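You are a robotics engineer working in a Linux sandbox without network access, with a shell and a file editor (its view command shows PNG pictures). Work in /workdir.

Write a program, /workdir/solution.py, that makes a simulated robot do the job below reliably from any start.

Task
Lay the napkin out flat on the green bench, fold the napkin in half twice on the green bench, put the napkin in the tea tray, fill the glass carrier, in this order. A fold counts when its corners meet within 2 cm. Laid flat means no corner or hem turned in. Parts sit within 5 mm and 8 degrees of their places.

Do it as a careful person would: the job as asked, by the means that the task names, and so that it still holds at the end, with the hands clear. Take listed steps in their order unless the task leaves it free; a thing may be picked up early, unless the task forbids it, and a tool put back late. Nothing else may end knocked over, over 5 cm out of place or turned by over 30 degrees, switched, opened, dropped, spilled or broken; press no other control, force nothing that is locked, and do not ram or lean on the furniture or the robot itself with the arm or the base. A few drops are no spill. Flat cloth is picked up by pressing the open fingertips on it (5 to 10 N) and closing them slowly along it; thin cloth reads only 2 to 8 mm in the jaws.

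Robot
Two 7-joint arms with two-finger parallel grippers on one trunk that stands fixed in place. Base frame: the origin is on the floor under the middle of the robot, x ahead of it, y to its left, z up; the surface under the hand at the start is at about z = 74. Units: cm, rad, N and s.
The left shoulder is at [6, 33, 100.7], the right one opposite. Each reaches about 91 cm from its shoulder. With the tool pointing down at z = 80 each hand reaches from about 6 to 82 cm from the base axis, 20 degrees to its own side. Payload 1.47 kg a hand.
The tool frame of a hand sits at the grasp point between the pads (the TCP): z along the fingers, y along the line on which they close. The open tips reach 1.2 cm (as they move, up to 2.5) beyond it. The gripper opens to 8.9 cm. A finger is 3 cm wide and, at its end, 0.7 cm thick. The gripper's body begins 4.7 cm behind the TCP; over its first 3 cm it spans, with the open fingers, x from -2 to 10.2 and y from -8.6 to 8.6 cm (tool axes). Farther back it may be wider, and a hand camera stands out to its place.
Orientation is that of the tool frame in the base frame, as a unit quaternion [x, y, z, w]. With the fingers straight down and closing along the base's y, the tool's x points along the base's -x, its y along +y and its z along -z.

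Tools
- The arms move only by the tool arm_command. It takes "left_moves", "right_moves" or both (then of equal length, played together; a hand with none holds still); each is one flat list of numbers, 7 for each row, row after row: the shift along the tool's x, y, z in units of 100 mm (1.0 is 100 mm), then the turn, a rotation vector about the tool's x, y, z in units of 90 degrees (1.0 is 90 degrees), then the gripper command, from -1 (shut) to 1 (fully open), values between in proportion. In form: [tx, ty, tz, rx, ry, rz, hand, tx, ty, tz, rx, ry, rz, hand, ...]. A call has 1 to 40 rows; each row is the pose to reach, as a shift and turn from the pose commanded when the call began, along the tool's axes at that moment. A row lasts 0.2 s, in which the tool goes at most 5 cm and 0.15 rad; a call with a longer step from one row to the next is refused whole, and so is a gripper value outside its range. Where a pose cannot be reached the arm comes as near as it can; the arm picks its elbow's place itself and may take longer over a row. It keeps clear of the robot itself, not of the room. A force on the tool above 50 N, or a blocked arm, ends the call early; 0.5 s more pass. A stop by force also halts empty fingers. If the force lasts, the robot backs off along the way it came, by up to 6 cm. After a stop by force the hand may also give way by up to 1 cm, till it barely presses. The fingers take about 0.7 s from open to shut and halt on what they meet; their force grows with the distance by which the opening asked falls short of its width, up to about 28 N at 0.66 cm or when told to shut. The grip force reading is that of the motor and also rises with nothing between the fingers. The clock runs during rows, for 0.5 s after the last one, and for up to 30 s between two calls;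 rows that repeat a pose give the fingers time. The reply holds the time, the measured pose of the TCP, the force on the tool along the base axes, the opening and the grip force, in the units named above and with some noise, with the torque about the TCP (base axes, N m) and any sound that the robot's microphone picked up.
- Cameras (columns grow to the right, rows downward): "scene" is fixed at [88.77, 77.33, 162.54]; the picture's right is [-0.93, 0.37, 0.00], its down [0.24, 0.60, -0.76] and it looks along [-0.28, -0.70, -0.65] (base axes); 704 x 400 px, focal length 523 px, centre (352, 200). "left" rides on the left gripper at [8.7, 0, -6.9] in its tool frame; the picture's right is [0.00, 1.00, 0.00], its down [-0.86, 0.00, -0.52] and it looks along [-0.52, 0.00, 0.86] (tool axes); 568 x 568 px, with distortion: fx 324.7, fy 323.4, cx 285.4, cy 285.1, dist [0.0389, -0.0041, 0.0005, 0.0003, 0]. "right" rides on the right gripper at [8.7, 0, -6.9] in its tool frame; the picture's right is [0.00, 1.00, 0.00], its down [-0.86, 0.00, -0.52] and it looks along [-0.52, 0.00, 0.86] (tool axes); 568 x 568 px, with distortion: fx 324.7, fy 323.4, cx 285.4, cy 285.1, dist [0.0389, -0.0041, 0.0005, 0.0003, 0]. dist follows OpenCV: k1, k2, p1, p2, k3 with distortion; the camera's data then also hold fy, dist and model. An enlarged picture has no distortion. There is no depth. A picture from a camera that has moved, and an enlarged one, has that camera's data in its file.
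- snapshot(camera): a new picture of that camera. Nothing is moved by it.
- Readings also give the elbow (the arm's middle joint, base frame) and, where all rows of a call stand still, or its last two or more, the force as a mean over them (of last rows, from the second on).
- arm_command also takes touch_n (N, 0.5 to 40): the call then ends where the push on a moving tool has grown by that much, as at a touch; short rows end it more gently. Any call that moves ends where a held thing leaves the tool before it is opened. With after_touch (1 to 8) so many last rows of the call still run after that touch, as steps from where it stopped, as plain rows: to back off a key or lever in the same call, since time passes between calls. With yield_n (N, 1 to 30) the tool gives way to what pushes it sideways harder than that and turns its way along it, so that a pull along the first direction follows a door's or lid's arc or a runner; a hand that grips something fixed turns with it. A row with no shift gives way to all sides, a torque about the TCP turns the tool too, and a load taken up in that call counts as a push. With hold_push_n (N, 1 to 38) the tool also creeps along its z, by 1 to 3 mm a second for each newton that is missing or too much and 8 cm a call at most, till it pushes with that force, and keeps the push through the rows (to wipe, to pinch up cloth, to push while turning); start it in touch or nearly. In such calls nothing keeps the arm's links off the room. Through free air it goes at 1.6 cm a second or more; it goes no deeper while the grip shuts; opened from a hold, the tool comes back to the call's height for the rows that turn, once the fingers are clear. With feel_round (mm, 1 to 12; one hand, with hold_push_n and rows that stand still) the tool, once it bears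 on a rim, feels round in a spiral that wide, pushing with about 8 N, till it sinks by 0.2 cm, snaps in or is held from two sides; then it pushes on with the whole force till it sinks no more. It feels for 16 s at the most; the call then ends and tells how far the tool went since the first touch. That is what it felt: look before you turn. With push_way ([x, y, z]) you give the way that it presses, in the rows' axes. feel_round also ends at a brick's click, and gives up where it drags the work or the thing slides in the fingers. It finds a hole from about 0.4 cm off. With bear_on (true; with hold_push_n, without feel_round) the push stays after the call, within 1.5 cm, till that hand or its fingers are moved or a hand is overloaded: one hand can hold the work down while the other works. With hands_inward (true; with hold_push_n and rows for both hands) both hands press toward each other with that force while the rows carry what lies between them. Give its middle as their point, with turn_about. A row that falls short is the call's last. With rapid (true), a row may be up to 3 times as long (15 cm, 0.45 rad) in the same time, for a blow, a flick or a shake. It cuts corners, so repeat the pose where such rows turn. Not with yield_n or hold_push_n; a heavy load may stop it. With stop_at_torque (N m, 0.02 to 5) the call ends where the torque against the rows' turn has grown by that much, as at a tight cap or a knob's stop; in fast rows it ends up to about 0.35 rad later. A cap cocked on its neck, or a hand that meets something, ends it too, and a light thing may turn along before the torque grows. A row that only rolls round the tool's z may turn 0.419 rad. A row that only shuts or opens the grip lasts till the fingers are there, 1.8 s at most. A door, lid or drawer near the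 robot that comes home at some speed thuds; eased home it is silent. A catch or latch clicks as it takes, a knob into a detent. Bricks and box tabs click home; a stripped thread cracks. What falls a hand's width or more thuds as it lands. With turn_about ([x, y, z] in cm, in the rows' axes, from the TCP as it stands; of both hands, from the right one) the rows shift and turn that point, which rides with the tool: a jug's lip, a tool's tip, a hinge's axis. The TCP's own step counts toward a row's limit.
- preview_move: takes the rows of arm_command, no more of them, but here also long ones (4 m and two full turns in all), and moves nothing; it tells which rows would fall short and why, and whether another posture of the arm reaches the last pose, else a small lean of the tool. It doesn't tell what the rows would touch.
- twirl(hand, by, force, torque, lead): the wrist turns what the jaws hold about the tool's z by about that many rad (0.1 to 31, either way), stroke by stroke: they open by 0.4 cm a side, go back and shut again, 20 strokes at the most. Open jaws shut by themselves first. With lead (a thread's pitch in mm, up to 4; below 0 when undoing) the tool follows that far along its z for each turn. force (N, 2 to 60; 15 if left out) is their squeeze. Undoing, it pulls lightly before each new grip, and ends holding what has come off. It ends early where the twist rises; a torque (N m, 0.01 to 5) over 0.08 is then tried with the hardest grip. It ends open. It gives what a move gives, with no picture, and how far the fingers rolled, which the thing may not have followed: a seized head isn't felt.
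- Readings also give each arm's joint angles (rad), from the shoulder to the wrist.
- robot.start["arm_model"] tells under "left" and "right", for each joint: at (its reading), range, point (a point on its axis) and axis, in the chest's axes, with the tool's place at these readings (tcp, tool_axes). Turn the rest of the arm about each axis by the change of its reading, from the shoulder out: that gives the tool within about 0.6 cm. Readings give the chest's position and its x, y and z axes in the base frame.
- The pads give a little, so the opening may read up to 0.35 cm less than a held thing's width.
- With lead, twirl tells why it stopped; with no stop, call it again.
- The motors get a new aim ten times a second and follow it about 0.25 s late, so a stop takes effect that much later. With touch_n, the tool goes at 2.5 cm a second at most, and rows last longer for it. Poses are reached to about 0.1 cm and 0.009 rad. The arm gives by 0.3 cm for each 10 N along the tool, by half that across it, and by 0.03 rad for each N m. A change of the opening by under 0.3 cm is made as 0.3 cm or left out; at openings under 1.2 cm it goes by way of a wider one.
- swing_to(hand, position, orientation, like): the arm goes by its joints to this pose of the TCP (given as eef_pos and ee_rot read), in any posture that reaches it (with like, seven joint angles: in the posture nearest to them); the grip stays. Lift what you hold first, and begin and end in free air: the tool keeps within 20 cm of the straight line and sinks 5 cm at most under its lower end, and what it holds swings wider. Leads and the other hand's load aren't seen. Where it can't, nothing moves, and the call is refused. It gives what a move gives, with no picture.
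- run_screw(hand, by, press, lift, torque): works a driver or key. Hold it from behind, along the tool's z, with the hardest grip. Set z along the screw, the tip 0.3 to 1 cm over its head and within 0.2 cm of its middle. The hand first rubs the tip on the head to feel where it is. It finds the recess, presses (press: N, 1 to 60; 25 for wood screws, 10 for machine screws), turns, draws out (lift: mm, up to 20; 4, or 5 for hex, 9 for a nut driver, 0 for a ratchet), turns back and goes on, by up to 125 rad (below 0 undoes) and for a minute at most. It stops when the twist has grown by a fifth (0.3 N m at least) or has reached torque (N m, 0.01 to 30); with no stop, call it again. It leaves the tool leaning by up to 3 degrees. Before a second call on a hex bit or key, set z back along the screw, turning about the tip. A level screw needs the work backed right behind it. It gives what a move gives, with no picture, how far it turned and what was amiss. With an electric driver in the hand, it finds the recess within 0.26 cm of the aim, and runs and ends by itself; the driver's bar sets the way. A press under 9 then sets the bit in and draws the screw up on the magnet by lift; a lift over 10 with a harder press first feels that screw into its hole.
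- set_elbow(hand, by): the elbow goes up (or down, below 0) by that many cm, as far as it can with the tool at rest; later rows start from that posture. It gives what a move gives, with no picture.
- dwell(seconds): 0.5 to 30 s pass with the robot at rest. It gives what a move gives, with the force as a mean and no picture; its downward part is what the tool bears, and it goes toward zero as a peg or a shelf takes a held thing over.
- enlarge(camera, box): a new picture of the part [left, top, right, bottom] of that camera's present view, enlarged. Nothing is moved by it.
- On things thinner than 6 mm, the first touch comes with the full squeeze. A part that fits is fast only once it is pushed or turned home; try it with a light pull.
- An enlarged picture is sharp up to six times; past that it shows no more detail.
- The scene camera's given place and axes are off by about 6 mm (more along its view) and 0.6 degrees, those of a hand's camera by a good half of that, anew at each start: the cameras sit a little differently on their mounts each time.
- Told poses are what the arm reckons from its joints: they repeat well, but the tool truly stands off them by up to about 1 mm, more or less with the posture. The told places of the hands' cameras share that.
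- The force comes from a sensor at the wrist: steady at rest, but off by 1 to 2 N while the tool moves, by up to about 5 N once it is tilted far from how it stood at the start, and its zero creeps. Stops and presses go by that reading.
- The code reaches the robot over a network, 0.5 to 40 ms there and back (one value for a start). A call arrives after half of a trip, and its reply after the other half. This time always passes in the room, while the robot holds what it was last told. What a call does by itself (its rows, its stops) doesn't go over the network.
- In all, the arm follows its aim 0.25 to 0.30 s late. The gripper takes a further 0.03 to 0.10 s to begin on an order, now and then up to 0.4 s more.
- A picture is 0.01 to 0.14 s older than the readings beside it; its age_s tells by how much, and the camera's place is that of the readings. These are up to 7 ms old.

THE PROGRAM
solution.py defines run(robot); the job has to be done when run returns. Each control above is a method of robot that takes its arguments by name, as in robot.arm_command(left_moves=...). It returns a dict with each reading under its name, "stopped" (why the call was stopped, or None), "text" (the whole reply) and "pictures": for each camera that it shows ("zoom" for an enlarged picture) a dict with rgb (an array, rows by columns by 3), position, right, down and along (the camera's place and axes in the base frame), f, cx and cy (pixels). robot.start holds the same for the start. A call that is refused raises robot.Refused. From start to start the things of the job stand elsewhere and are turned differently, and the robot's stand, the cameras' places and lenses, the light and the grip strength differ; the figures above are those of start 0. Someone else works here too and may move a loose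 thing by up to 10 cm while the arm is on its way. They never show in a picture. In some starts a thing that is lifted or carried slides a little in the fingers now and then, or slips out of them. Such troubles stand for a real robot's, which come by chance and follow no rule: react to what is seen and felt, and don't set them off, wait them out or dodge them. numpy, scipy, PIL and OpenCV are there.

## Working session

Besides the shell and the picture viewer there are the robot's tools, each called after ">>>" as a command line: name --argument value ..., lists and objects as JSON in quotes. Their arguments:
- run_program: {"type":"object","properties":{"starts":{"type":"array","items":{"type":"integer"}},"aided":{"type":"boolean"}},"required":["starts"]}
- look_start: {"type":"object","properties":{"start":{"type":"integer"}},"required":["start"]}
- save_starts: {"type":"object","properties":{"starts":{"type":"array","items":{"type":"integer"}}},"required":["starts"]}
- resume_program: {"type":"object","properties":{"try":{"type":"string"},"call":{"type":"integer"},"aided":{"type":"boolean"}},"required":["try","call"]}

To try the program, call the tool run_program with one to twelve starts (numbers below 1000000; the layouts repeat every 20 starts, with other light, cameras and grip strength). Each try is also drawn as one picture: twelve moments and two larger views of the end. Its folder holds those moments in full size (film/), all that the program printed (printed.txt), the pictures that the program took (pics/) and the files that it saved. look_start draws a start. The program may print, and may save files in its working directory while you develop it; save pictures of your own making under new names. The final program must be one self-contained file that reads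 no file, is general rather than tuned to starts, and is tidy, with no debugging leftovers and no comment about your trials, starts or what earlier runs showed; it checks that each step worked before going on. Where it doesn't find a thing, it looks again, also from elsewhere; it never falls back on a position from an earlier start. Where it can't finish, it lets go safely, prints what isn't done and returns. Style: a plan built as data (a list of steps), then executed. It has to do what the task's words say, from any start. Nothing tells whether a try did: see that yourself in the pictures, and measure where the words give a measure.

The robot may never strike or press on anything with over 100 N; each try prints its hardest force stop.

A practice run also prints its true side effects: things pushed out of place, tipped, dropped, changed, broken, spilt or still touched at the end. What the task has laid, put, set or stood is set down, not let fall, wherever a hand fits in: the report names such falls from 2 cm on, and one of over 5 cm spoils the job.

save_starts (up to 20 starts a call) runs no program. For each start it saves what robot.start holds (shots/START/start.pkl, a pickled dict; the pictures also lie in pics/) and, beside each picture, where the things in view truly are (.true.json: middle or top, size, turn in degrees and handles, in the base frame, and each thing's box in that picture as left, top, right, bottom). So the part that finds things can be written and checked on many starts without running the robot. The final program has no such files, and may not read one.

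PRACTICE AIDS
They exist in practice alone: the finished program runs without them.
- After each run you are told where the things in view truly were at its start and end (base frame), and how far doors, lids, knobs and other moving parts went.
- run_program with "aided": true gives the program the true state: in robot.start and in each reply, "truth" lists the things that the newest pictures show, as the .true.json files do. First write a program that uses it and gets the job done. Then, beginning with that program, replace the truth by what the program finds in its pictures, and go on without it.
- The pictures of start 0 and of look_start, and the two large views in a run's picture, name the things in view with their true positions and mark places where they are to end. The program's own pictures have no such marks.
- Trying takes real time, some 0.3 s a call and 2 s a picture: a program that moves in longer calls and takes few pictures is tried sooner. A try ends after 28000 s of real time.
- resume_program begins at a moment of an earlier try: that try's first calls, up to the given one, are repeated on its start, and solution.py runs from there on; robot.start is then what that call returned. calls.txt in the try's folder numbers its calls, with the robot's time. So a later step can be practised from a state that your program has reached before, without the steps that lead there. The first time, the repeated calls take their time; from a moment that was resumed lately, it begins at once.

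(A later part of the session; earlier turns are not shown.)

```bash
cd /workdir; cat parts/p8_napkin.py; cat dev/dbg.py; cat dev/mkrs.py
```

```text
# ---------------------------------------------------------------- laying the napkin out
BACK = 0.7          # a hand lands this far inward, so that the cloth outside its fingers is not turned under


@dataclass
class Lay:
    """A way to lay the napkin down: the holds, the heading of the drag and the hands' yaws in it."""
    holds: dict
    cost: float
    by_hem: bool = False    # whether the holds are the two ends of one hem
    way: float = None
    yaws: dict = None


def are_neighbours(a, b):
    """Whether two tips look like the two ends of one hem."""
    return (None not in (a.missing, b.missing) or None not in (a.shared, b.shared)
            or a.is_corner and b.is_corner and sum(a.stripes + b.stripes) % 2 == 1
            and 20 < norm(a.xy - b.xy) < NAPKIN + 2.5)


def shared_hem(tip, other):
    """Which hem of a corner leads to its neighbour: by the stripes, or else by the way that it points."""
    if tip.shared is not None:
        return tip.shared
    if tip.missing is None and sum(tip.stripes) == 1:
        return tip.stripes.index(sum(other.stripes) // 2)
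    return min((0, 1), key=lambda side: abs(wrap(heading(other.xy - tip.xy) - tip.hems[side])))


class Spreader:
    """Lifts the napkin by the best corners in sight and drags it down onto the bench, till it lies flat."""

    def __init__(self, arms, bench):
        self.arms, self.bench, self.fingers = arms, bench, Fingers(arms, bench)
        self.held = {}              # the holds that hands still have
        self.failed = []            # the hands and tips of pinches that came to nothing
        self.used = []              # where the hands let go after the last lay by a hem
        self.repeats = 0            # how often in a row that hem was used
        self.flings = 0             # how often the napkin was laid down since it was last let go
        self.touches = []           # what was done to smooth it since then
        self.centre, self.turn = None, 0.0

    def lay_flat(self):
        self.held, self.touches = self.fingers.still_held(self.held), []
        for attempt in range(70):
            cloth = self.bench.see_napkin("left" if "right" in self.held else "right", whole=not self.held)
            self.centre, self.turn = self.bench.free_spot()
            remedy = self.remedy(cloth, slack=0.9 + 0.02 * max(0, attempt - 20))
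            trace("REMEDY", remedy and remedy.__name__, self.touches.count(remedy))  # DBG
            if remedy is None:
                return
            if DBG["t"] > EXP["until"]: break  # DBG
            if remedy == self.lay_anew or self.touches.count(remedy) == 2:
                self.lay_anew(cloth)
            else:
                self.touches.append(remedy)
                remedy(cloth)
        raise Failure("the napkin did not come to lie flat")

    def remedy(self, cloth, slack):
        """What the napkin needs next; None if it lies flat, square and clear of other things."""
        if self.held or cloth.area < 0.88 * NAPKIN ** 2 or cloth.worst_corner().missing > 2.9:
            return self.lay_anew
        trace("   worst", cloth.worst_corner().due, cloth.worst_corner().missing, bool(cloth.weave))  # DBG
        if cloth.worst_corner().missing > slack:
            return self.unroll
        middle, turn, _ = cloth.frame(0)
        posts = self.bench.posts()
        crowded = (square_distance(posts[:, :2], middle, turn, NAPKIN / 2) < posts[:, 2]).any()
        if crowded and abs((self.centre - middle) @ unit(turn + 90)) > 1.0:
            return self.draw_aside
        if self.square_up not in self.touches or slack < cloth.stray() < 1.5:
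            return self.square_up
        if cloth.stray() > slack:
            return self.lay_anew
        trace("   skew", cloth.weave.skew)  # DBG
        return self.unshear if abs(cloth.weave.skew) > 0.6 and self.touches.count(self.unshear) < 2 else None

    def lay_anew(self, cloth):
        """Take the next step toward having the napkin by two corners and laying it down."""
        self.touches = []
        lay = self.cheapest(self.pairs(cloth), cloth)
        if self.held and self.flings < 2 and not (lay and lay.by_hem):
            self.lay_by_one()
        elif lay and self.flings < 7 and all(lay.holds.get(hand) is self.held[hand] for hand in self.held):
            self.take_and_lay(lay)
        elif self.held:
            self.let_go(self.held)
        else:
            raise Failure("no part of the napkin is in reach")

    def unfold(self, cloth, upper, other, aside=None):
        """Lay a folded napkin down open by two corners, after taking the upper one aside if it covers the other."""
        self.centre, self.turn = self.bench.free_spot()
        if aside is not None:
            upper = self.peel(upper, aside)
        lay = upper and self.cheapest([(0.0, upper, other)], cloth)
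        if lay and all(lay.holds[hand] is hold for hand, hold in self.held.items()):
            self.take_and_lay(lay)
        self.held = {hand: replace(hold, tip=replace(hold.tip, shared=None)) for hand, hold in self.held.items()}

    def peel(self, tip, aside):
        """Pinch the top layer's corner with the right hand and take it aside. Returns it as it is then, or None."""
        for deeper in (0.0, 1.0, 2.0):
            holds = self.fingers.options("right", replace(tip, xy=tip.xy - deeper * unit(tip.outward)))
            hold = max((hold for hold in holds if hold.way == tip.hems[0] + 180),
                       key=lambda hold: hold.pose.yaw, default=None)
            if hold and self.fingers.approach({"right": hold}) and self.fingers.pinch({"right": hold}):
                self.held = {"right": hold}
                self.arms.move({"right": self.arms.pose("right").over(6)},
                               {"right": tips_pose("right", aside, 12, hold.pose.yaw - 90)}, step=3.5)
                trace_truth("   peeled")  # DBG
                self.note_holds()
                break
        return self.held["right"].tip if self.held else None

    def let_go(self, hands, pull=0.0):
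        self.fingers.iron({hand: self.held.pop(hand) for hand in list(hands)}, pull)
        self.flings *= bool(self.held)

    def note_holds(self):
        self.held = {hand: hold.carried_to(self.arms.pose(hand))
                     for hand, hold in self.fingers.still_held(self.held).items()}

    def take_and_lay(self, lay):
        new = {hand: hold for hand, hold in lay.holds.items() if hand not in self.held}
        self.repeats = self.repeats + 1 if self.is_used(lay.holds) else 1
        reached = self.fingers.approach(new)
        aimed = {hand: self.fingers.aim(hand, hold) if reached else None for hand, hold in new.items()}
        if None not in aimed.values():
            self.held.update(self.fingers.pinch(aimed))
        self.note_holds()
        self.failed += [(hand, hold.tip.xy) for hand, hold in new.items() if hand not in self.held
                        and (aimed[hand] is None or None not in aimed.values())]
        if len(self.held) == len(lay.holds):
            self.failed, self.used = [], []
            if len(lay.holds) == 1 or not self.lay_by_two(replace(lay, holds=self.held)) and self.held:
                self.lay_by_one()
            self.bench.napkin = self.centre

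    def square_up(self, cloth):
        """Press on the corners, two at a time, and draw them out to those of a square."""
        tips = cloth.corners()
        corners = np.array([tip.xy for tip in tips])
        centre = corners.mean(0)
        turn = wrap(heading(corners - centre) - (135, 225, 315, 45)).mean()
        ahead = np.clip((self.centre - centre) @ unit(turn), -5, 5)
        goals = square(centre + ahead * unit(turn), turn, NAPKIN / 2 + 0.3)
        inward = square(0, turn, -1) * [[1.1 if tip.missing < 0.9 else 2.4] for tip in tips]
        for ends, way in [((0, 1), turn + 180), ((3, 2), turn)][::-1 if ahead > 0 else 1]:
            self.fingers.stroke({hand: (corners[end] + inward[end], goals[end] + inward[end] + 0.2 * unit(way))
                                 for hand, end in zip(HANDS, ends)})
            corners, ahead = corners + ahead * unit(turn), 0.0

    def unshear(self, cloth):
        """Draw out the shorter diagonal of the napkin."""
        corners, skew = cloth.weave.corners, cloth.weave.skew
        ways = unit(heading(corners - corners.mean(0)))
        starts = corners - 4.5 * ways
        self.fingers.stroke({hand: (starts[end], starts[end] + (abs(skew) / 4 + 0.6) * ways[end])
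                             for hand, end in zip(HANDS, (3, 1) if skew > 0 else (0, 2))}, 6)

    def unroll(self, cloth):
        """Wipe a corner that is turned in outward."""
        tip = cloth.worst_corner()
        way, length = heading(tip.due - cloth.centre), min(OPEN, 2 * tip.missing + 3.6)
        holds = [(hand, hold) for hand, turn in itertools.product(HANDS, (90, 270))
                 if (hold := self.fingers.pressing(hand, tip.due - length / 2 * unit(way), way + turn, length))]
        if holds:
            hand, hold = min(holds, key=lambda entry: entry[1].cost + abs(entry[1].pose.yaw - 150) / 200
                             + 0.5 * (entry[0] == "left"))
            trace("   wipe", hand, hold.pose.numbers, way)  # DBG
            self.fingers.wipe(hand, replace(hold, way=way))

    def draw_aside(self, cloth):
        """Slide the napkin sideways to its free spot, by two places of the hem that leads."""
        middle, turn, _ = cloth.frame(0)
        shift = (self.centre - middle) @ unit(turn + 90)
        hand = "left" if shift > 0 else "right"
        for ahead in (9, -9):
            start = middle + ahead * unit(turn) + SIDE[hand] * (NAPKIN / 2 - 3.5) * unit(turn + 90)
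            self.fingers.stroke({hand: (start, start + shift * unit(turn + 90))})

    def is_used(self, holds):
        return all(any(norm(hold.tip.xy - place) < 9 for place in self.used) for hold in holds.values())

    def pairs(self, cloth):
        """Pairs of tips to lift the napkin by, each with a price; a tip and None for one hand."""
        own = [hold.tip for hold in self.held.values()]
        tips = own + [tip for tip in cloth.tips() if all(norm(tip.xy - other.xy) > 9 for other in own)]
        if cloth.area > 0.72 * NAPKIN ** 2:
            corners = [next((tip for tip in own if norm(tip.xy - corner.xy) < 7), corner)
                       for corner in cloth.corners()]
            for a, b in zip(corners, np.roll(corners, 1)):
                alike = a.is_corner and b.is_corner and sum(a.stripes + b.stripes) % 2 == 0
                if are_neighbours(a, b):
                    yield a.doubt + b.doubt + 2 * alike + max(0.0, 32 - norm(a.xy - b.xy)) / 2, a, b
        for a, b in itertools.product([tip for tip in tips if tip.is_corner or tip in own], tips + cloth.edges()):
            apart = norm(a.xy - b.xy)
            if are_neighbours(a, b):
                yield 2 + a.doubt + b.doubt + max(0.0, 32 - apart) / 3, a, b
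            elif 25 < apart < 48:
                yield 16 + a.doubt + b.doubt / 2 + max(0.0, 36 - apart) / 3 + b.opening / 30, a, b
        for tip in [] if own else tips + cloth.edges():
            yield 30 + (tip.doubt if tip.is_corner else 20 - norm(tip.xy - cloth.centre) / 3), tip, None

    def cheapest(self, pairs, cloth):
        """The cheapest lay by one of these pairs that the arms can do, or None."""
        best = Lay({}, np.inf)
        for price, a, b in sorted(pairs, key=lambda pair: pair[0]):
            for ends in ((a, b), (b, a)):
                tips = {hand: tip for hand, tip in zip(HANDS, ends) if tip is not None}
                kept = {hand: hold for hand, hold in self.held.items() if tips[hand] is hold.tip}
                cost = price + 4 * ("right" not in tips) + 5 * (len(kept) < len(self.held))
                if b is not None:
                    swing = abs(wrap(heading(ends[0].xy - ends[1].xy) - 90))
                    cost += swing / 60 if swing < 150 else np.inf
                if cost >= best.cost:
                    continue
                options = [[kept[hand]] if hand in kept else self.fingers.options(hand, tip)
                           for hand, tip in tips.items()]
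                lays = [self.priced(dict(zip(tips, holds)), cost, cloth) for holds in itertools.product(*options)]
                for lay in sorted(lays, key=lambda lay: lay.cost):
                    if lay.cost < best.cost and (b is None or self.path(lay)):
                        best = lay
        if best.holds: trace("holds", best.cost, best.way, "hem" if best.by_hem else "any", {h: (k.tip.xy, round(k.tip.match, 2), k.tip.stripes, k.pose.numbers[3:6].round(), round(k.way)) for h, k in best.holds.items()}, best.yaws)  # DBG
        return best if best.holds else None

    def priced(self, holds, cost, cloth):
        """The lay that goes with some holds. Jaws that close across the hem would crease all of it."""
        cost += sum(hold.cost for hold in holds.values())
        cost += sum(6 for hand, place in self.failed if hand in holds and norm(holds[hand].tip.xy - place) < 2)
        # If a hem did not get the napkin open, it may be a fold that only looks like one.
        cost += (1.5 if cloth.area > 0.93 * NAPKIN ** 2 else 5.0) * self.repeats * self.is_used(holds)
        if len(holds) == 1:
            return Lay(holds, cost)
        left, right = (holds[hand].tip for hand in HANDS)
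        across, by_hem = 90 + wrap(heading(left.xy - right.xy) - 90), are_neighbours(left, right)
        inward = (cloth.centre - left.xy) @ unit(across - 90) > 0
        if by_hem and shared_hem(left, right) != shared_hem(right, left):
            inward = shared_hem(left, right) == 0
        way, yaws = self.turn + 180 * inward, {}
        cost += 2.5 * (inward and cloth.area > 0.8 * NAPKIN ** 2)       # the outward drag has the longer run-up
        for hand, tip, other, side in zip(HANDS, (left, right), (right, left), (1, -1)):
            turn = self.turn + 90 - across
            if by_hem:      # the corner's own hem turns into the line between the hands
                turn += wrap(heading(other.xy - tip.xy) - tip.hems[shared_hem(tip, other)])
            wanted = holds[hand].pose.yaw + turn
            limits = bearing(hand, self.centre + 13 * side * unit(self.turn + 90)) + np.array([42, 318])
            yaws[hand] = float(np.clip(wanted, *limits))
            cost += (abs(wanted - yaws[hand]) + abs(wrap(yaws[hand] - self.turn, 180))) / 30 + abs(turn) / 300
        return Lay(holds, cost, by_hem, way, yaws)

    def path(self, lay, span=None):
        """The stops that lift the napkin by two holds and those that lay it down; None if there is no way."""
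        holds, way, line = lay.holds, lay.way, self.turn + 90
        shut = {hand: hold.with_jaws(hold.pose, 0.0) for hand, hold in holds.items()}
        left, right = (shut[hand].tip[:2] for hand in HANDS)
        span = span or float(np.clip(norm(left - right) - 1.0, 20.0, 28.0))
        outside = np.array([turned(holds[hand].tip.xy - shut[hand].tip[:2], lay.yaws[hand] - shut[hand].yaw)
                            for hand in HANDS]) * lay.by_hem
        ahead, aside = np.clip(outside @ unit(way), 1.5, 4.0), -outside.mean(0) @ unit(line)
        length = 30.0 - ahead.mean() if lay.by_hem else 30.0
        offsets = {hand: side * span / 2 * unit(line) + (ahead.mean() - gap) * unit(way)
                   for hand, side, gap in zip(HANDS, (1, -1), ahead)}

        def poses(middle, height, turn=0.0, yaws=lay.yaws):
            return {hand: tips_pose(hand, middle + turned(offset, turn), height, yaws[hand])
                    for hand, offset in offsets.items()}

        for shift in sorted(np.arange(-3, 5, 0.5), key=abs):
            end = self.centre + (NAPKIN / 2 - ahead.mean()) * unit(way) + (aside - shift) * unit(line)
            landing = {hand: self.landing(hand, holds[hand], end + offsets[hand], lay.yaws[hand]) for hand in holds}
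            if None not in landing.values():
                break
        else:
            return None
        run = next((run for run in range(40, 26, -1) if (end - run * unit(way))[0] > 24 and all(
            within_reach(*entry) for entry in poses(end - run * unit(way), length + 3).items())), None)
        if run is None:
            return None
        rise = [{hand: leant_to_reach(hand, pose.over(12)) for hand, pose in shut.items()}]
        for share in (0.33, 0.66, 1):
            rise.append(poses(between((left + right) / 2, self.centre + aside * unit(line), share),
                              min(length + 5, between(18, 1.6 * length, share)),
                              (1 - share) * wrap(heading(left - right) - line),
                              {hand: between(shut[hand].yaw, lay.yaws[hand], share) for hand in holds}))
        # The hanging napkin is swung outward and drawn back fast, so that its lower hem lands trailing.
        swing = ((run, length + 3, max(2, round((run - 14) / 8.5))), (run - 11, length + 2, 1),
                 (0.6 * run - 1, length - 9, 1), (0.2 * run + 5, 12, 1))
        down = [{**poses(end - rest * unit(way), height), "rows": rows, "step": 14.8}
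                for rest, height, rows in swing]
        landed = {hand: pose.over(0.6).but(xy=pose.xy - BACK * holds[hand].outward(pose))
                  for hand, pose in landing.items()}
        down += [{**{hand: pose.over(4) for hand, pose in landing.items()}, "step": 2.5}, {**landed, "step": 1.2}]
        opened = {hand: hold.pose for hand, hold in holds.items()}
        coming = [{**opened, hand: leant_to_reach(hand, opened[hand].over(height))}
                  for hand in HANDS for height in (6, 18) if holds[HANDS[hand == "left"]] in self.held.values()
                  and hand not in self.held]
        if min(gap_between(stop) for stop in [opened, shut, *coming, *rise, down[0], landed]) < 2.0:
            return None
        self.run = run  # DBG
        return rise, down

    def landing(self, hand, hold, xy, yaw):
        """The pose, if any, in which a shut hand can press its pleat on the bench at xy and open."""
        opened = hold.with_jaws(Pose(*xy, 0, yaw, grip=0.0), hold.pose.grip + SPREAD)
        room = self.fingers.pressing(hand, opened.xy, yaw, opened.grip)
        fits = room and abs(room.pose.yaw - yaw) < 1 and self.bench.surface(xy) == BENCH
        return hold.with_jaws(room.pose, 0.0) if fits else None

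    def lay_by_two(self, lay):
        """Let the napkin hang from both hands, draw it taut and drag it down. False if that went wrong."""
        arms, line = self.arms, unit(self.turn + 90)
        path = self.path(lay)
        done = path is not None and not arms.move(*path[0]) and all(map(arms.holds, HANDS))
        if done:
            arms.move({hand: arms.pose(hand).but(xy=arms.pose(hand).xy + 7 * side * line)
                       for hand, side in zip(HANDS, (1, -1))}, step=1.0, touch_n=2.5)
            taut = (arms.pose("left").tip - arms.pose("right").tip)[:2] @ line
            trace("   taut", taut, "run", self.run, [arms.width(h) for h in HANDS])  # DBG
            trace_truth("   hung")  # DBG
            rise, down = self.path(lay, float(np.clip(taut - 0.8, 20.0, 31.0))) or path
            done = not arms.move(rise[-1], *down, fast=True) and all(map(arms.holds, HANDS))
            trace_truth("   laid %s" % [arms.pose(h).tip[:2].round(1) for h in HANDS])  # DBG
        self.note_holds()
        if done and lay.by_hem:
            self.used = [hold.tip.xy for hold in self.held.values()]
            self.let_go(HANDS, BACK + 0.8)
        elif done:
            best = max(HANDS, key=lambda hand: self.held[hand].tip.match)
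            self.flings += 2
            self.let_go([hand for hand in HANDS if hand != best or not self.held[best].tip.is_corner])
        elif len(self.held) == 2:
            self.fingers.give_up()
            self.held = {}
        return done

    def lay_by_one(self):
        """Let the napkin hang from one hand and drag it down slantwise, for the other hand to take."""
        (hand, hold), = self.held.items()
        arms, side = self.arms, SIDE[hand]
        other, length = HANDS[hand == "left"], 43.5
        way = self.turn + 180 - side * (28 if hand == "right" else 12)
        end = self.centre + 13.5 * unit(self.turn + 180) + side * (11 if hand == "right" else 6) * unit(self.turn + 90)
        yaw = hold.pose.yaw + wrap(way - hold.tip.outward + (0, 70, -70)[self.flings % 3])
        yaw = np.clip(yaw, *(bearing(hand, end) + np.array([50, 310])))
        self.flings += 1
        run = next((run for run in range(54, 30, -1)
                    if within_reach(hand, tips_pose(hand, end - run * unit(way), length + 1.5, yaw))), 30)
        arms.park(other)
        start = arms.pose(hand)
        stopped = arms.move({hand: leant_to_reach(hand, start.but(z=start.z + 12))},
                            {hand: tips_pose(hand, self.centre, length + 4, yaw)}, step=7.0, fast=True)
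        down = [{hand: tips_pose(hand, end - rest * unit(way), height, yaw), "step": step} for rest, height, step
                in ((run, length + 1.5, 11), (run / 2 + 2, length / 2 + 3, 11), (6, 6, 11), (0, 4, 2.5))]
        stopped = stopped or arms.move(*down, fast=True)
        trace_truth("   kite %s run %d" % (self.flings, run))  # DBG
        self.note_holds()
        if stopped:
            self.fingers.give_up()
            self.held = {}


import time as _time, pickle as _pickle
np.set_printoptions(precision=2,suppress=True,linewidth=220)
_T0=_time.time(); DBG={'n':0,'robot':None,'truth':None,'t':0,'call':0}
def trace(*a):
    import re
    line=' '.join(['%.0f'%DBG['t']]+[str(v) for v in a])
    line=re.sub(r'np.float\d+\(([^)]*)\)',r'\1',line).replace('array(','').replace('])',']').replace("'",'')
    line=re.sub(r'(\d\.\d\d)\d+',r'\1',re.sub(r' +',' ',line)).replace('[ ','[').replace(' ,',',').replace(' ]',']')
    with open('log.txt','a') as f: print(line,file=f)
def truth(name='napkin'):
    return [t for t in DBG['truth'] or [] if t['name']==name]
def own():
    t=truth(); return np.array(t[0]['own_corners']) if t else None
def trace_move(arms,goal):
    r=arms.reading; DBG['t']=r['time_s']
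    odd=[l[:200] for l in r['text'].split('\n') if 'short' in l or 'sound' in l]
    with open('moves.txt','a') as f:
        print(DBG['call'],'%.1f'%r['time_s'],'real %.0f'%(_time.time()-_T0),*[f"{h[0]} {arms.pose(h).numbers[:6].round(1)} w{arms.width(h)} F{r[h+'_wrist_force']} J{np.degrees(r[h+'_joint angles']).round().astype(int)}" for h in goal],r['stopped'] or '',*odd,file=f)
    if odd or r['stopped'] and not ('as was asked' in r['stopped'] and min(g.z for g in goal.values())>100): trace('   !!',(r['stopped'] or '')[:90],*odd,*[g.numbers for g in goal.values()])
def trace_truth(tag):
    t=truth()
    if t: trace(tag,'call',DBG['call'],'truth',t[0]['own_corners'],t[0]['lies_open'],t[0]['top_z'])
def save(im,tag):
    DBG['n']+=1; cv2.putText(im,'%d %s t%.0f c%d'%(DBG['n'],tag,DBG['t'],DBG['call']),(4,im.shape[0]-6),0,0.5,(255,255,255),1,cv2.LINE_AA); cv2.imwrite('d%02d_%s.jpg'%(DBG['n'],tag),im)
def trace_cloth(c,tag='top',extra=()):
    save(draw_cloth(c,truth=own(),extra=extra),tag)
    if tag=='top': trace_truth('   seen area %.0f whole %s'%(c.area,c.found and c.whole))
class Spy:
    def __init__(s,robot): s._r=robot; s.Refused=robot.Refused; s.start=robot.start; DBG['truth']=robot.start.get('truth'); DBG['t']=robot.start.get('time_s',0)
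    def __getattr__(s,k):
        def call(**kw):
            DBG['call']+=1
            o=getattr(s._r,k)(**kw)
            if o.get('truth'):
                names={t['name'] for t in o['truth']}
                for t in o['truth']:
                    old=[u for u in DBG.setdefault('seen',[]) if u['name']==t['name']]
                    if t['name']!='napkin' and 'centre' in t and not any(norm(np.subtract(u['centre'],t['centre']))<0.7 for u in old):
                        if len(old)>=(4 if 'glass' == t['name'][-5:] else 1) and t['centre'][2]<81: trace('   MOVED',t['name'],t['centre'],t.get('tilt'),'call',DBG['call'])
                        DBG['seen'].append(t)
                DBG['truth']=o['truth']+[t for t in DBG['truth'] or [] if t['name'] not in names]
            return o
        return call
def trace_gaps(tag):
    C=own()
    if C is None: return
    D=norm(C[:,None]-C)
    trace(tag,'call',DBG['call'],C.tolist(),truth()[0]['lies_open'],truth()[0]['top_z'],'pairs',np.sort(D[np.triu_indices(4,1)])[[0,1,5]])
def trace_fold(tag,c,way):
    trace_gaps(tag); trace('   frame',*c.frame(way),'area %.3f'%(c.area/NAPKIN**2),'mid',[t['centre'] for t in truth()])
    save(draw_cloth(Cloth(Map(c.chart.view,c.centre,20 if tag=='fold1' else 14,c.chart.z,cell=0.08 if tag=='fold1' else 0.056)),tips=[],truth=own()),tag)
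def dump_views(tag,cloths,way,margins=None):
    DBG['v']=DBG.get('v',0)+1
    _pickle.dump(dict(tag=tag,way=way,margins=margins,exp=dict(EXP),t=DBG['t'],own=own(),truth=truth(),views=[({**c.chart.view.picture,'rgb':cv2.imencode('.png',c.chart.view.picture['rgb'])[1]},c.chart.view.place,c.chart.view.axes,c.centre,c.chart.z) for c in cloths]),open('views%02d_%s.pkl'%(DBG['v'],tag),'wb'))
# mkrs.py RUN_startS ... : writes dev/rs.py with the bench state of those runs
import sys,re
out={}
for name in sys.argv[1:]:
    L=[l for l in open(f'/workdir/runs/{name}/log.txt') if ' stock ' in l][-1]
    n=[float(v) for v in re.findall(r'-?\d+\.?\d*',L.split('stock')[1])]
    out[int(name.split('start')[1])]=n
open('/workdir/dev/rs.py','w').write('STOCK=%r\n'%out+'''
import os
def ticket():
    for i in range(999):
        try: os.close(os.open('/tmp/ticket_%d'%i,os.O_CREAT|os.O_EXCL)); return i
        except FileExistsError: pass
def restore(robot):
    robot=Spy(robot); arms=Arms(robot); b=Bench(arms); n=np.array(STOCK[int(os.getcwd().split('start')[-1])])
    arms.mounts={'left':n[:6],'right':n[6:12]}; b.tray=n[13:16]; b.carrier=n[16:19]; b.glasses=list(n[19:27].reshape(4,2)); b.front=n[-1]; b.known=True
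    b.napkin=np.array(truth()[0]['centre'][:2]); arms.aside['right']=b.tray[1]-4
    return arms,b
def shot(arms,hand,tag):
    save(np.ascontiguousarray(arms.look(hand).picture['rgb'][...,::-1]),'s_'+tag)
def zoom(arms,tag,at,half=60):
    c=View(arms.robot.snapshot(camera='scene')['pictures']['scene']).pixels(at).astype(int)
    im=arms.robot.enlarge(camera='scene',box=[int(v) for v in (c[0]-half,c[1]-half,c[0]+half,c[1]+half)])['pictures']['zoom']['rgb']
    save(np.ascontiguousarray(im[...,::-1]),'s_'+tag)
''')
```

```bash
cd /workdir; cat parts/p5_arms.py; cat parts/p1_geometry.py; cat parts/pa_glasses.py
```

```text
# ---------------------------------------------------------------- poses of a hand
@dataclass(frozen=True)
class Pose:
    """A hand's pose. The jaws close across yaw; lean is the way the fingers point off the vertical."""
    x: float
    y: float
    z: float
    yaw: float = 90.0
    lean_x: float = 0.0
    lean_y: float = 0.0
    grip: float = OPEN

    @property
    def xy(self):
        return np.array([self.x, self.y])

    @property
    def place(self):
        return np.array([self.x, self.y, self.z])

    @property
    def lean(self):
        return np.array([self.lean_x, self.lean_y])

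    @cached_property
    def axes(self):
        tilt = cv2.Rodrigues(np.radians([self.lean_y, -self.lean_x, 0.0]))[0]
        cos, sin = unit(self.yaw)
        return tilt @ np.array([[-cos, -sin, 0], [-sin, cos, 0], [0, 0, -1]])

    @property
    def tip(self):
        """The point between the fingertips."""
        return self.place + tip_length(self.grip) * self.axes[:, 2]

    @property
    def numbers(self):
        return np.array([self.x, self.y, self.z, self.yaw, self.lean_x, self.lean_y, self.grip])

    def but(self, xy=None, lean=None, **changes):
        if xy is not None:
            changes.update(x=xy[0], y=xy[1])
        if lean is not None:
            changes.update(lean_x=lean[0], lean_y=lean[1])
        return replace(self, **changes)

    def raised(self, height):
        return self.but(z=self.z + height)

    def over(self, height, surface=BENCH):
        """The same pose with the lowest point of the fingertips that high over a surface."""
        down = np.abs(self.axes[2])
        return self.but(z=surface + height + down @ [1.0, self.grip / 2 + 0.5, tip_length(self.grip)])

    def tip_at(self, xy):
        """The same pose with the point between the fingertips over xy."""
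        return self.but(xy=xy - tip_length(self.grip) * self.axes[:2, 2])


def tip_length(grip):
    """How far the fingertips reach beyond the TCP."""
    return np.interp(grip, (0, 2, 4.5, 6, 7.5, OPEN), (2.55, 2.55, 2.4, 2.15, 1.75, 1.2))


def wrist_of(hand, pose):
    along = pose.axes[:, 2]
    flange = pose.place - 24.7 * along
    across = SHOULDER[hand] - flange
    across = across - (across @ along) * along
    return flange + 7.6 * across / norm(across)


def bearing(hand, xy):
    return heading(xy - SHOULDER[hand][:2])


def elbow_of(hand, wrist):
    """The place of the elbow when it stands straight up between shoulder and wrist."""
    span = norm(wrist - SHOULDER[hand])
    way = (wrist - SHOULDER[hand]) / span
    up = np.array([0, 0, 1.0]) - way[2] * way
    along = np.clip((span ** 2 + 29.8 ** 2 - 35.1 ** 2) / (2 * span), -29.8, 29.8)
    return SHOULDER[hand] + along * way + math.sqrt(29.8 ** 2 - along ** 2) * up / norm(up)


def within_reach(hand, pose):
    """Whether the arm takes this pose: wrist bent, last joint inside its range, camera off the bench."""
    wrist = wrist_of(hand, pose)
    forearm = wrist - elbow_of(hand, wrist)
    return (14 < norm(wrist - SHOULDER[hand]) < 62.7 and forearm @ pose.axes[:, 2] < 0.9 * norm(forearm)
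            and norm((wrist - SHOULDER[hand])[:2]) > 10 and norm(pose.xy - SHOULDER[hand][:2]) > 24
            and 22 < pose.yaw - bearing(hand, pose.xy) < 338
            and pose.z + pose.axes[2] @ (10.9, 0, -6.3) > BENCH + 1.8)


def leant_to_reach(hand, pose):
    """The pose with as much outward lean added as the arm needs to reach it."""
    for extra in range(0, 60, 2):
        leant = pose.but(lean=pose.lean + extra * unit(bearing(hand, pose.xy)))
        if norm(wrist_of(hand, leant) - SHOULDER[hand]) < 61.5 or norm(leant.lean) > 52:
            break
    return leant


def tips_pose(hand, xy, height, yaw, grip=0.0, lean=(0, 0)):
    """The pose that has the fingertips this high over xy, leaning outward if the reach asks for it."""
    for extra in range(0, 60, 2):
        pose = Pose(0, 0, 0, yaw, *(lean + extra * unit(bearing(hand, xy))), grip).over(height).tip_at(xy)
        if norm(wrist_of(hand, pose) - SHOULDER[hand]) < 61.5 or norm(pose.lean) > 52:
            break
    return pose


def hand_points(pose):
    """Points that fill the shape of the fingers, the gripper and its camera."""
    half, tip = pose.grip / 2, tip_length(pose.grip)
    flare = 5.0 + 0.8 * half
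    boxes = [((-2.3, 2.3), (-flare, flare), (-8, -4.4)), ((-3.7, 3.7), (-5.2, 5.2), (-15, -8)),
             ((-5.6, -3.7), (-2.5, 2.5), (-12, -7.7)), ((7.4, 10.9), (-1.5, 1.5), (-10, -6.3)),
             ((3.7, 9), (0, 0), (-12, -12))]
    for side in (-1, 1):
        boxes += [((-1.5, 1.5), (side * half, side * (half + 0.7)), (tip - 0.8, tip)),
                  ((-1.5, 1.5), (side * half, side * (half + 1.4)), (-1.5, tip - 0.8)),
                  ((-1.8, 1.8), (side * half, side * (half + 3.0)), (-4.4, -2.5))]
    points = [np.stack(np.meshgrid(*[np.linspace(a, b, 1 + math.ceil(abs(b - a) / 1.6)) for a, b in box]), -1)
              for box in boxes]
    return pose.place + np.vstack([box.reshape(-1, 3) for box in points]) @ pose.axes.T


def arm_points(hand, pose):
    """Points along the middle of the wrist and the forearm, with the elbow up."""
    wrist = wrist_of(hand, pose)
    stem = pose.place - np.arange(16, 29, 3)[:, None] * pose.axes[:, 2]
    return np.vstack([stem, np.linspace(wrist, elbow_of(hand, wrist), 12)])


def gap_between(poses):
    """The least distance between the two arms."""
    parts = [[(hand_points(poses[hand]), 0.3), (arm_points(hand, poses[hand]), 5.0)] for hand in HANDS]
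    return min(cKDTree(a).query(b)[0].min() - ra - rb for (a, ra), (b, rb) in itertools.product(*parts))


def leant_apart(poses):
    """Poses with the wrists leant to their own sides, as far as is needed to keep the arms apart."""
    for extra in range(0, 36, 4):
        leant = {hand: leant_to_reach(hand, pose.but(lean_y=pose.lean_y - extra * SIDE[hand]))
                 for hand, pose in poses.items()}
        if len(poses) < 2 or gap_between(leant) > 6:
            break
    return leant


def distance_from(posts, points):
    """The least distance of points from upright cylinders, given as rows (x, y, radius, top)."""
    points = points[:, None]
    beside, above = norm(points[..., :2] - posts[:, :2]) - posts[:, 2], points[..., 2] - posts[:, 3]
    outside = np.hypot(np.maximum(beside, 0), np.maximum(above, 0))
    return (outside + np.minimum(np.maximum(beside, above), 0)).min(initial=99.0)


def clearance(pose, posts):
    return distance_from(posts, hand_points(pose))


# ---------------------------------------------------------------- moving the arms
class Arms:
    """Moves both arms through poses and keeps their newest readings."""

    def __init__(self, robot):
        self.robot, self.reading = robot, robot.start
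        self.grip = {hand: self.width(hand) if robot.start[hand + "_gripper_force"] < 8 else 0.0
                     for hand in HANDS}
        self.mounts = {hand: np.zeros(6) for hand in HANDS}
        self.aside = {"left": 36.0, "right": -45.0}     # y at which an idle hand waits

    def width(self, hand):
        return self.reading[hand + "_gripper_width"]

    def holds(self, hand):
        """Whether a hand is shut on something."""
        return self.grip[hand] == 0 and self.width(hand) > 0.07

    def force(self, hand):
        return np.array(self.reading[hand + "_wrist_force"])

    def pose(self, hand):
        place = np.array(self.reading[hand + "_eef_pos"], float)
        axes = Rotation.from_quat(self.reading[hand + "_ee_rot"]).as_matrix()
        lean = axes[:2, 2] / np.sinc(np.arccos(np.clip(-axes[2, 2], -1, 1)) / np.pi) * 180 / np.pi
        yaw = -heading((Pose(0, 0, 0, 0, *lean).axes.T @ axes)[:2, 0])
        roll = np.degrees(self.reading[hand + "_joint angles"][6]) * SIDE[hand]
        rough = bearing(hand, place[:2]) + 180 + roll
        return Pose(*place, rough + wrap(yaw - rough), *lean, self.grip[hand])

    def look(self, hand):
        return View(self.robot.snapshot(camera=hand)["pictures"][hand], self.mounts[hand])

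    def move(self, *stops, step=4.5, fast=False, **options):
        """Go through stops, each a dict of poses by hand, with "step" for its own cm per row.

        Returns why the move was stopped, or None.
        """
        now = {hand: self.pose(hand).numbers for hand in HANDS if any(hand in stop for stop in stops)}
        rows = []
        for stop in stops:
            goal = {hand: stop[hand].numbers if hand in stop else now[hand] for hand in now}
            count = stop.get("rows", 1)
            for hand in now:
                change = goal[hand] - now[hand]
                count = max(count, math.ceil(norm(change[:3]) / stop.get("step", 9.0 if fast else step)),
                            math.ceil(norm(change[3:6]) / (20 if fast else 7.5)))
            rows += [{hand: Pose(*(now[hand] + (goal[hand] - now[hand]) * (k + 1) / count)) for hand in now}
                     for k in range(count)]
            now = goal
        while rows:
            count = 1
            while count < min(len(rows), 40) and all(
                    np.abs(pose.numbers - rows[0][hand].numbers)[3:6].sum() < 150
                    for hand, pose in rows[count].items()):
                count += 1
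            part, rows = rows[:count], rows[count:]
            moves = {hand + "_moves": [number for row in part for number in self.row(hand, row[hand])]
                     for hand in now}
            try:
                self.reading = self.robot.arm_command(**moves, **options, **({"rapid": True} if fast else {}))
            except self.robot.Refused as refusal:
                trace("refused", refusal)  # DBG
                return str(refusal)
            trace_move(self, part[-1])  # DBG
            self.grip.update({hand: pose.grip for hand, pose in part[-1].items()})
            if self.reading["stopped"]:
                return self.reading["stopped"]
            if "out of reach" in self.reading["text"]:
                return "out of reach"
        return None

    def row(self, hand, goal):
        """A pose as a row of arm_command."""
        now = self.pose(hand)
        turn = Rotation.from_matrix(now.axes.T @ goal.axes).as_rotvec()
        numbers = [*((goal.place - now.place) @ now.axes / 10), *(turn / (np.pi / 2)),
                   np.clip(2 * goal.grip / OPEN - 1, -1, 1)]
        return [float(number) for number in numbers]

    def arrived(self, poses, slack=0.5):
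        return all(norm(self.pose(hand).place - pose.place) < slack
                   and norm((self.pose(hand).numbers - pose.numbers)[3:6]) < 4 for hand, pose in poses.items())

    def untwist(self, hand):
        """Swing an arm whose joints have drifted back to the posture with the elbow straight up."""
        joints = self.reading[hand + "_joint angles"]
        if self.holds(hand) or abs(joints[2]) < 0.7 and abs(joints[4]) < 1.4 and joints[5] > 0:
            return
        pose, side = self.pose(hand), SIDE[hand]
        way = bearing(hand, pose.xy)
        pose = pose.but(z=max(pose.z, CLEAR + 4), yaw=np.clip(pose.yaw, way + 40, way + 320))
        pose = leant_to_reach(hand, pose)
        like = np.radians([-side * way, 0, 0, 120, 0, 70, side * (pose.yaw - way - 180)])
        try:
            self.reading = self.robot.swing_to(hand=hand, position=pose.place.tolist(), like=like.tolist(),
                                               orientation=Rotation.from_matrix(pose.axes).as_quat().tolist())
            trace_move(self, {hand: pose})  # DBG
        except self.robot.Refused as refusal:
            trace("refused swing", refusal)  # DBG
            return

    def raise_elbows(self):
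        """Bring up an elbow that has swung aside, toward the other arm."""
        for hand in HANDS:
            upright = elbow_of(hand, wrist_of(hand, self.pose(hand)))
            if SIDE[hand] * (upright - self.reading[hand + "_elbow"])[1] > 9:
                trace("   elbow", hand, upright, self.reading[hand + "_elbow"])  # DBG
                with contextlib.suppress(self.robot.Refused):
                    self.reading = self.robot.set_elbow(hand=hand, by=20)
                trace("   elbow now", self.reading[hand + "_elbow"], self.reading["time_s"])  # DBG

    def least_gap(self, *stops):
        """The least distance between the arms on the way through stops."""
        now, gaps = {hand: self.pose(hand) for hand in HANDS}, []
        for stop in stops:
            goal = {**now, **stop}
            gaps += [gap_between({hand: Pose(*between(now[hand].numbers, goal[hand].numbers, share))
                                  for hand in HANDS}) for share in np.linspace(0, 1, 7)[1:]]
            now = goal
        return min(gaps)

    def route(self, poses):
        """Stops that lead to poses and keep the arms apart, by a bow to the side if need be; or None."""
        now = {hand: self.pose(hand) for hand in HANDS}
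        need = min(5.0, gap_between(now), max(1.5, gap_between({**now, **poses}))) - 0.5
        for bow in (0, 8, 16):
            wide = [{hand: leant_to_reach(hand, ends[hand].but(y=ends[hand].y + bow * SIDE[hand]))
                     for hand in poses} for ends in (now, poses)]
            stops = wide * bool(bow) + [poses]
            if self.least_gap(*stops) > need:
                return stops
        trace("   no route", self.least_gap(poses), need)  # DBG
        return None

    def withdraw(self):
        """Raise both hands, after drawing the left one out from under the right arm if it is there."""
        self.raise_elbows()
        left, right = (self.pose(hand) for hand in HANDS)

        def stops(aside):
            drawn = {"left": left.but(y=left.y + aside, z=left.z + aside / 4), "right": right.raised(aside / 2)}
            return drawn, {hand: leant_to_reach(hand, pose.but(z=CLEAR)) for hand, pose in drawn.items()}

        self.move(*max(map(stops, (0, 8, 16, 24)), key=lambda way: min(4.0, self.least_gap(*way))), step=4.0)

    def park(self, hand):
        """Take a hand to the side, out of the other hand's way."""
        pose = Pose(38, self.aside[hand], CLEAR + 8, np.clip(self.pose(hand).yaw, 60, 270), grip=self.grip[hand])
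        if norm(self.pose(hand).place - pose.place) > 2:
            self.travel({hand: pose}, make_way=False)

    def travel(self, poses, make_way=True):
        """Take hands to poses, over everything on the bench. Returns whether they got there."""
        high = poses
        if any(pose.z < CLEAR for pose in poses.values()):
            high = leant_apart({hand: pose.but(z=max(pose.z, CLEAR)) for hand, pose in poses.items()})
        for _ in range(2):
            low = {hand: self.pose(hand) for hand in poses if self.pose(hand).z < CLEAR - 0.5}
            if low:
                self.move(leant_apart({hand: pose.but(z=CLEAR) for hand, pose in low.items()}), fast=True)
            for hand in HANDS:
                if make_way and hand not in poses and not self.holds(hand) and self.least_gap(high, poses) < 12:
                    self.park(hand)
            for hand in poses:
                self.untwist(hand)
            self.raise_elbows()
            stops = self.route(high)
            if stops is None:
                return False
            if high != poses:
                stops += [high, {**poses, "step": 5.0}]
            if self.move(*stops, fast=True) is None and self.arrived(poses):
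                return True
        return False


"""Lay a napkin flat, fold it twice, put it in the tea tray and fill the glass carrier.

Lengths are in cm and angles in degrees, all in the robot's base frame.
"""
import contextlib
import itertools
import math
from dataclasses import dataclass, replace
from functools import cached_property

import cv2
import numpy as np
from scipy import ndimage, optimize
from scipy.interpolate import RBFInterpolator
from scipy.spatial import cKDTree
from scipy.spatial.transform import Rotation

# ---------------------------------------------------------------- sizes
BENCH = 74.0                        # height of the bench top
NAPKIN = 33.5                       # side of the napkin
CHECK, STRIPE = 3.35, 0.92          # period of its checks, width of a stripe
TRAY_HALF, TRAY_BASE, TRAY_ROUND = 12.4, 12.0, 1.8      # half widths, corner radius
TRAY_RIM, TRAY_FLOOR = BENCH + 2.2, BENCH + 0.4
GLASS_RADIUS, GLASS_RIM = 2.7, BENCH + 8.0
RING_RADIUS, RING_OFFSET, RING_HEIGHT = 2.76, 5.2, BENCH + 4.55
WIRE, FLOOR_RADIUS, HANDLE_TOP = 0.16, 3.0, BENCH + 13.3

SHOULDER = {"left": np.array([6.0, 33.0, 100.7]), "right": np.array([6.0, -33.0, 100.7])}
HANDS = tuple(SHOULDER)
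SIDE = {"left": 1, "right": -1}
CLEAR = BENCH + 20.0                # a hand travels over everything at this height
OPEN = 8.9                          # widest opening of the jaws
CAMERA = np.array([8.7, 0.0, -6.9])  # place of a hand's camera in its tool frame


class Failure(Exception):
    """A step could not be done."""


class Moved(Failure):
    """Something is no longer where it was last seen."""


# ---------------------------------------------------------------- geometry
def unit(angle):
    """Unit vector(s) in the plane of the bench."""
    return np.stack([np.cos(np.radians(angle)), np.sin(np.radians(angle))], -1)


def heading(vector):
    return np.degrees(np.arctan2(vector[..., 1], vector[..., 0]))


def norm(vector):
    return np.linalg.norm(vector, axis=-1)


def wrap(angle, period=360.0):
    return (angle + period / 2) % period - period / 2


def turned(vector, angle):
    return norm(vector) * unit(heading(vector) + angle)


def between(start, goal, share):
    return start + share * (goal - start)


def at_height(xy, z):
    xy = np.asarray(xy, float)
    return np.concatenate([xy, np.broadcast_to(z, xy.shape[:-1])[..., None]], -1)


def crossing(point_a, way_a, point_b, way_b):
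    """Where two lines in the plane meet."""
    return point_a + way_a * np.linalg.solve(np.array([way_a, -way_b]).T, point_b - point_a)[0]


def square(centre, turn, half):
    """Corners of a square: near left, near right, far right, far left at turn 0."""
    return centre + half * math.sqrt(2) * unit(turn + np.array([135.0, 225.0, 315.0, 45.0]))


def square_distance(xy, centre, turn, half):
    """Signed distance of points from a square's outline, below 0 inside."""
    local = np.abs((xy - centre) @ unit(turn + np.array([0.0, 90.0])).T) - half
    return norm(np.maximum(local, 0)) + np.minimum(local.max(-1), 0)


# ---------------------------------------------------------------- filling the carrier
GRIP_HEIGHT = GLASS_RIM - 0.6       # height of the TCP when it holds a standing glass
SEAT = 0.4                          # a glass stands this much higher in the carrier
CARRY = GRIP_HEIGHT + 18.0          # at this height the glass is clear of the carrier's handle


class Loader:
    """Stands the glasses in the rings of the carrier."""

    def __init__(self, arms, bench):
        self.arms, self.bench = arms, bench
        self.taken = None           # the hand that has a glass, and its pose where it took it

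    def grip_pose(self, hand, xy, lean, opening, posts, liked):
        """The cheapest pose round a glass at xy, with its price; it is inf if there is none."""
        best = (np.inf, None)
        for yaw in bearing(hand, xy) + np.arange(30, 331, 6):
            pose = Pose(*xy, GRIP_HEIGHT + abs(lean) / 18, yaw, *(lean * unit(yaw)), opening)
            if within_reach(hand, pose) and within_reach(hand, pose.but(z=pose.z + 6)):
                room = clearance(pose.but(z=pose.z + SEAT), posts)
                price = 3 * max(0.0, 1.2 - room) + abs(yaw - liked) / 200 + norm(xy - SHOULDER[hand][:2]) / 50
                if room > 0.15 and price < best[0]:
                    best = (price, pose)
        return best

    def choose(self):
        """The hand, glass and ring for the next move, and the poses at the glass and at the ring."""
        bench, rings = self.bench, ring_places(self.bench.carrier)
        if not bench.glasses:
            raise Moved("no glass was found standing on the bench")
        ring = max(set(range(4)) - bench.filled, key=lambda ring: rings[ring][0])
        for lean, hand in itertools.product((0, -6, 6, -12, 12, -18, 18, -24, 24), HANDS):
            price, place = self.grip_pose(hand, rings[ring], lean, 6.3, bench.posts(), 180)
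            if place is not None:
                price, pick, glass = min(((*self.grip_pose(hand, glass, lean, 7.2, bench.posts(glass), place.yaw),
                                           glass) for glass in bench.glasses), key=lambda entry: entry[0])
                if pick is not None:
                    return hand, glass, ring, pick, place
        raise Failure("no glass and ring are both in reach")

    def load_glass(self):
        hand, glass, ring, pick, place = self.choose()
        trace("glass", hand, glass, ring, pick.numbers, place.numbers)  # DBG
        self.take(hand, glass, pick)
        self.stand(hand, ring, place)

    def make_room(self):
        """Set aside the glasses that the swinging napkin could catch, and the carrier if it leaves no room."""
        bench = self.bench
        for _ in range(6):
            spot = (*bench.free_spot(), NAPKIN / 2)
            glass = min(bench.glasses, key=lambda glass: square_distance(glass, *spot), default=None)
            room = square_distance(ring_places(bench.carrier), *spot).min() - FLOOR_RADIUS
            trace("rooms", spot, room, [square_distance(g, *spot) - 3 for g in bench.glasses])  # DBG
            if glass is not None and square_distance(glass, *spot) < GLASS_RADIUS + 6.5:
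                self.shift_glass(glass)
            elif room < 2.1:
                self.shift_carrier(min(8.0, 2 * (2.9 - room)))
            else:
                return

    def shift_carrier(self, length):
        """Lift the carrier by its handle, set it down farther to the left and look where it stands."""
        arms, bench, carrier = self.arms, self.bench, self.bench.carrier
        glasses, rings = np.reshape(bench.glasses, (-1, 2)), ring_places(carrier)
        shift = max(length * unit(np.arange(30, 121, 10)), key=lambda shift: 0.3 * shift[1]
                    + min(8.5, norm(rings[:, None] + shift - glasses).min(initial=8.5)))
        pose = Pose(*carrier[:2], HANDLE_TOP - 0.3, 90 + wrap(carrier[2], 90), grip=6.0)
        if not arms.travel({"left": pose.raised(8)}) or self.lower("left", pose, 4) > 0.4:
            raise Moved("the hand did not get round the carrier's handle")
        pose = pose.but(grip=0.0)
        arms.move({"left": pose})
        trace("   handle", arms.width("left"), shift)  # DBG
        if arms.holds("left"):
            goal = pose.but(xy=pose.xy + shift)
            arms.move({"left": pose.raised(0.6)}, {"left": goal.raised(0.6)}, {"left": goal.raised(-0.1)},
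                      step=0.5, touch_n=8)
        self.release("left")
        seen = find_carrier(bench.view("left", carrier[:2] + shift, 28, [150, 90]), carrier[:2] + shift, 20)
        trace("   carrier", seen)  # DBG
        if seen is None:
            raise Moved("the carrier is not where it was set down")
        bench.note_carrier(seen)

    def shift_glass(self, glass):
        """Stand a glass on the nearest free place beyond the others."""
        arms, bench = self.arms, self.bench
        posts = bench.posts(glass)
        places = [place for shift in itertools.product(range(-12, 25, 2), range(12, 40, 2))
                  if (place := glass + shift)[0] > bench.front + 6 and 40 < norm(place - SHOULDER["left"][:2]) < 60
                  and (norm(posts[:, :2] - place) - posts[:, 2]).min() > 8]
        price, pose = self.grip_pose("left", glass, 0, 7.2, posts, 90)
        if pose is None or not places:
            raise Failure("a glass stands in the napkin's way")
        goal = pose.but(xy=min(places, key=lambda place: norm(place - glass)), z=pose.z - 0.5, grip=0.0)
        self.take("left", glass, pose)
        if not arms.travel({"left": self.over("left", goal)}) or self.lower("left", goal, 3) > 2.8:
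            raise Failure("a glass could not be set aside")
        self.check_grip("left")
        self.release("left")
        bench.glasses.append(goal.xy)

    def over(self, hand, pose):
        return leant_to_reach(hand, pose.but(z=CARRY))

    def lower(self, hand, pose, touch):
        """Go straight down to a pose till something is felt. Returns how far above it the hand stopped."""
        self.arms.move({hand: pose.but(z=pose.z + 6)}, {hand: pose}, step=1.0, touch_n=touch)
        return self.arms.pose(hand).z - pose.z

    def rise(self, hand):
        pose = self.arms.pose(hand)
        self.arms.move({hand: pose.but(z=max(pose.z, GRIP_HEIGHT + 6))}, {hand: self.over(hand, pose)}, step=2.5)

    def take(self, hand, glass, pose):
        """Look at a glass with the hand turned as it will grip it, so that the camera's errors cancel; lift it."""
        arms, bench = self.arms, self.bench
        seen = find_glasses(bench.view(hand, glass, 30, [pose.yaw, 180]), glass, 8)
        trace("   seen", seen)  # DBG
        if not any(norm(place - glass) < 1.2 for place in seen):
            raise Moved("a glass is no longer where it stood")
        pose = pose.but(xy=min(seen, key=lambda place: norm(place - glass)))
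        if not arms.travel({hand: self.over(hand, pose)}) or self.lower(hand, pose, 4) > 0.4:
            raise Failure("the hand did not get round the glass")
        arms.move({hand: pose.but(grip=0.0)})
        self.taken = hand, pose
        trace("   gripped", arms.width(hand), arms.pose(hand).z)  # DBG
        if not 4.7 < arms.width(hand) < 5.9:
            raise Failure("the glass was not gripped")
        bench.glasses = [other for other in bench.glasses if other is not glass]
        self.rise(hand)

    def check_grip(self, hand):
        trace("   carrying", self.arms.width(hand), self.arms.force(hand))  # DBG
        if self.arms.width(hand) < 4.5:
            raise Moved("a glass slipped from the fingers")

    def stand(self, hand, ring, pose):
        """Lower the glass into a ring till it stands on the carrier's floor, and let it go."""
        arms, bench = self.arms, self.bench
        self.check_grip(hand)
        carrier = find_carrier(bench.view(hand, bench.carrier[:2], 35, [pose.yaw, 180]), bench.carrier[:2], 20)
        trace("   carrier", carrier)  # DBG
        if carrier is None or not bench.note_carrier(carrier):
            raise Moved("the carrier is no longer where it stood")
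        pose = pose.but(xy=ring_places(bench.carrier)[ring], z=pose.z + SEAT - 0.6, grip=0.0)
        if not arms.travel({hand: self.over(hand, pose)}):
            raise Failure("the hand did not get over the carrier")
        short = self.lower(hand, pose, 3)
        trace("   lowered", short, arms.force(hand), arms.pose(hand).xy - pose.xy)  # DBG
        self.check_grip(hand)
        if short > 2.8:
            raise Failure("a glass did not go into its ring")
        self.release(hand)
        bench.filled.add(ring)

    def release(self, hand):
        self.arms.move({hand: self.arms.pose(hand).but(grip=6.3), "rows": 3})
        self.taken = None
        self.rise(hand)

    def give_up(self):
        """Stand a glass that is still held back where it came from."""
        if self.taken:
            hand, pose = self.taken
            if self.arms.holds(hand) and self.arms.pose(hand).z > pose.z + 0.5:
                self.rise(hand)
                pose = pose.but(z=pose.z - 0.5, grip=0.0)
                self.arms.travel({hand: self.over(hand, pose)})
                self.lower(hand, pose, 3)
            self.release(hand)
```

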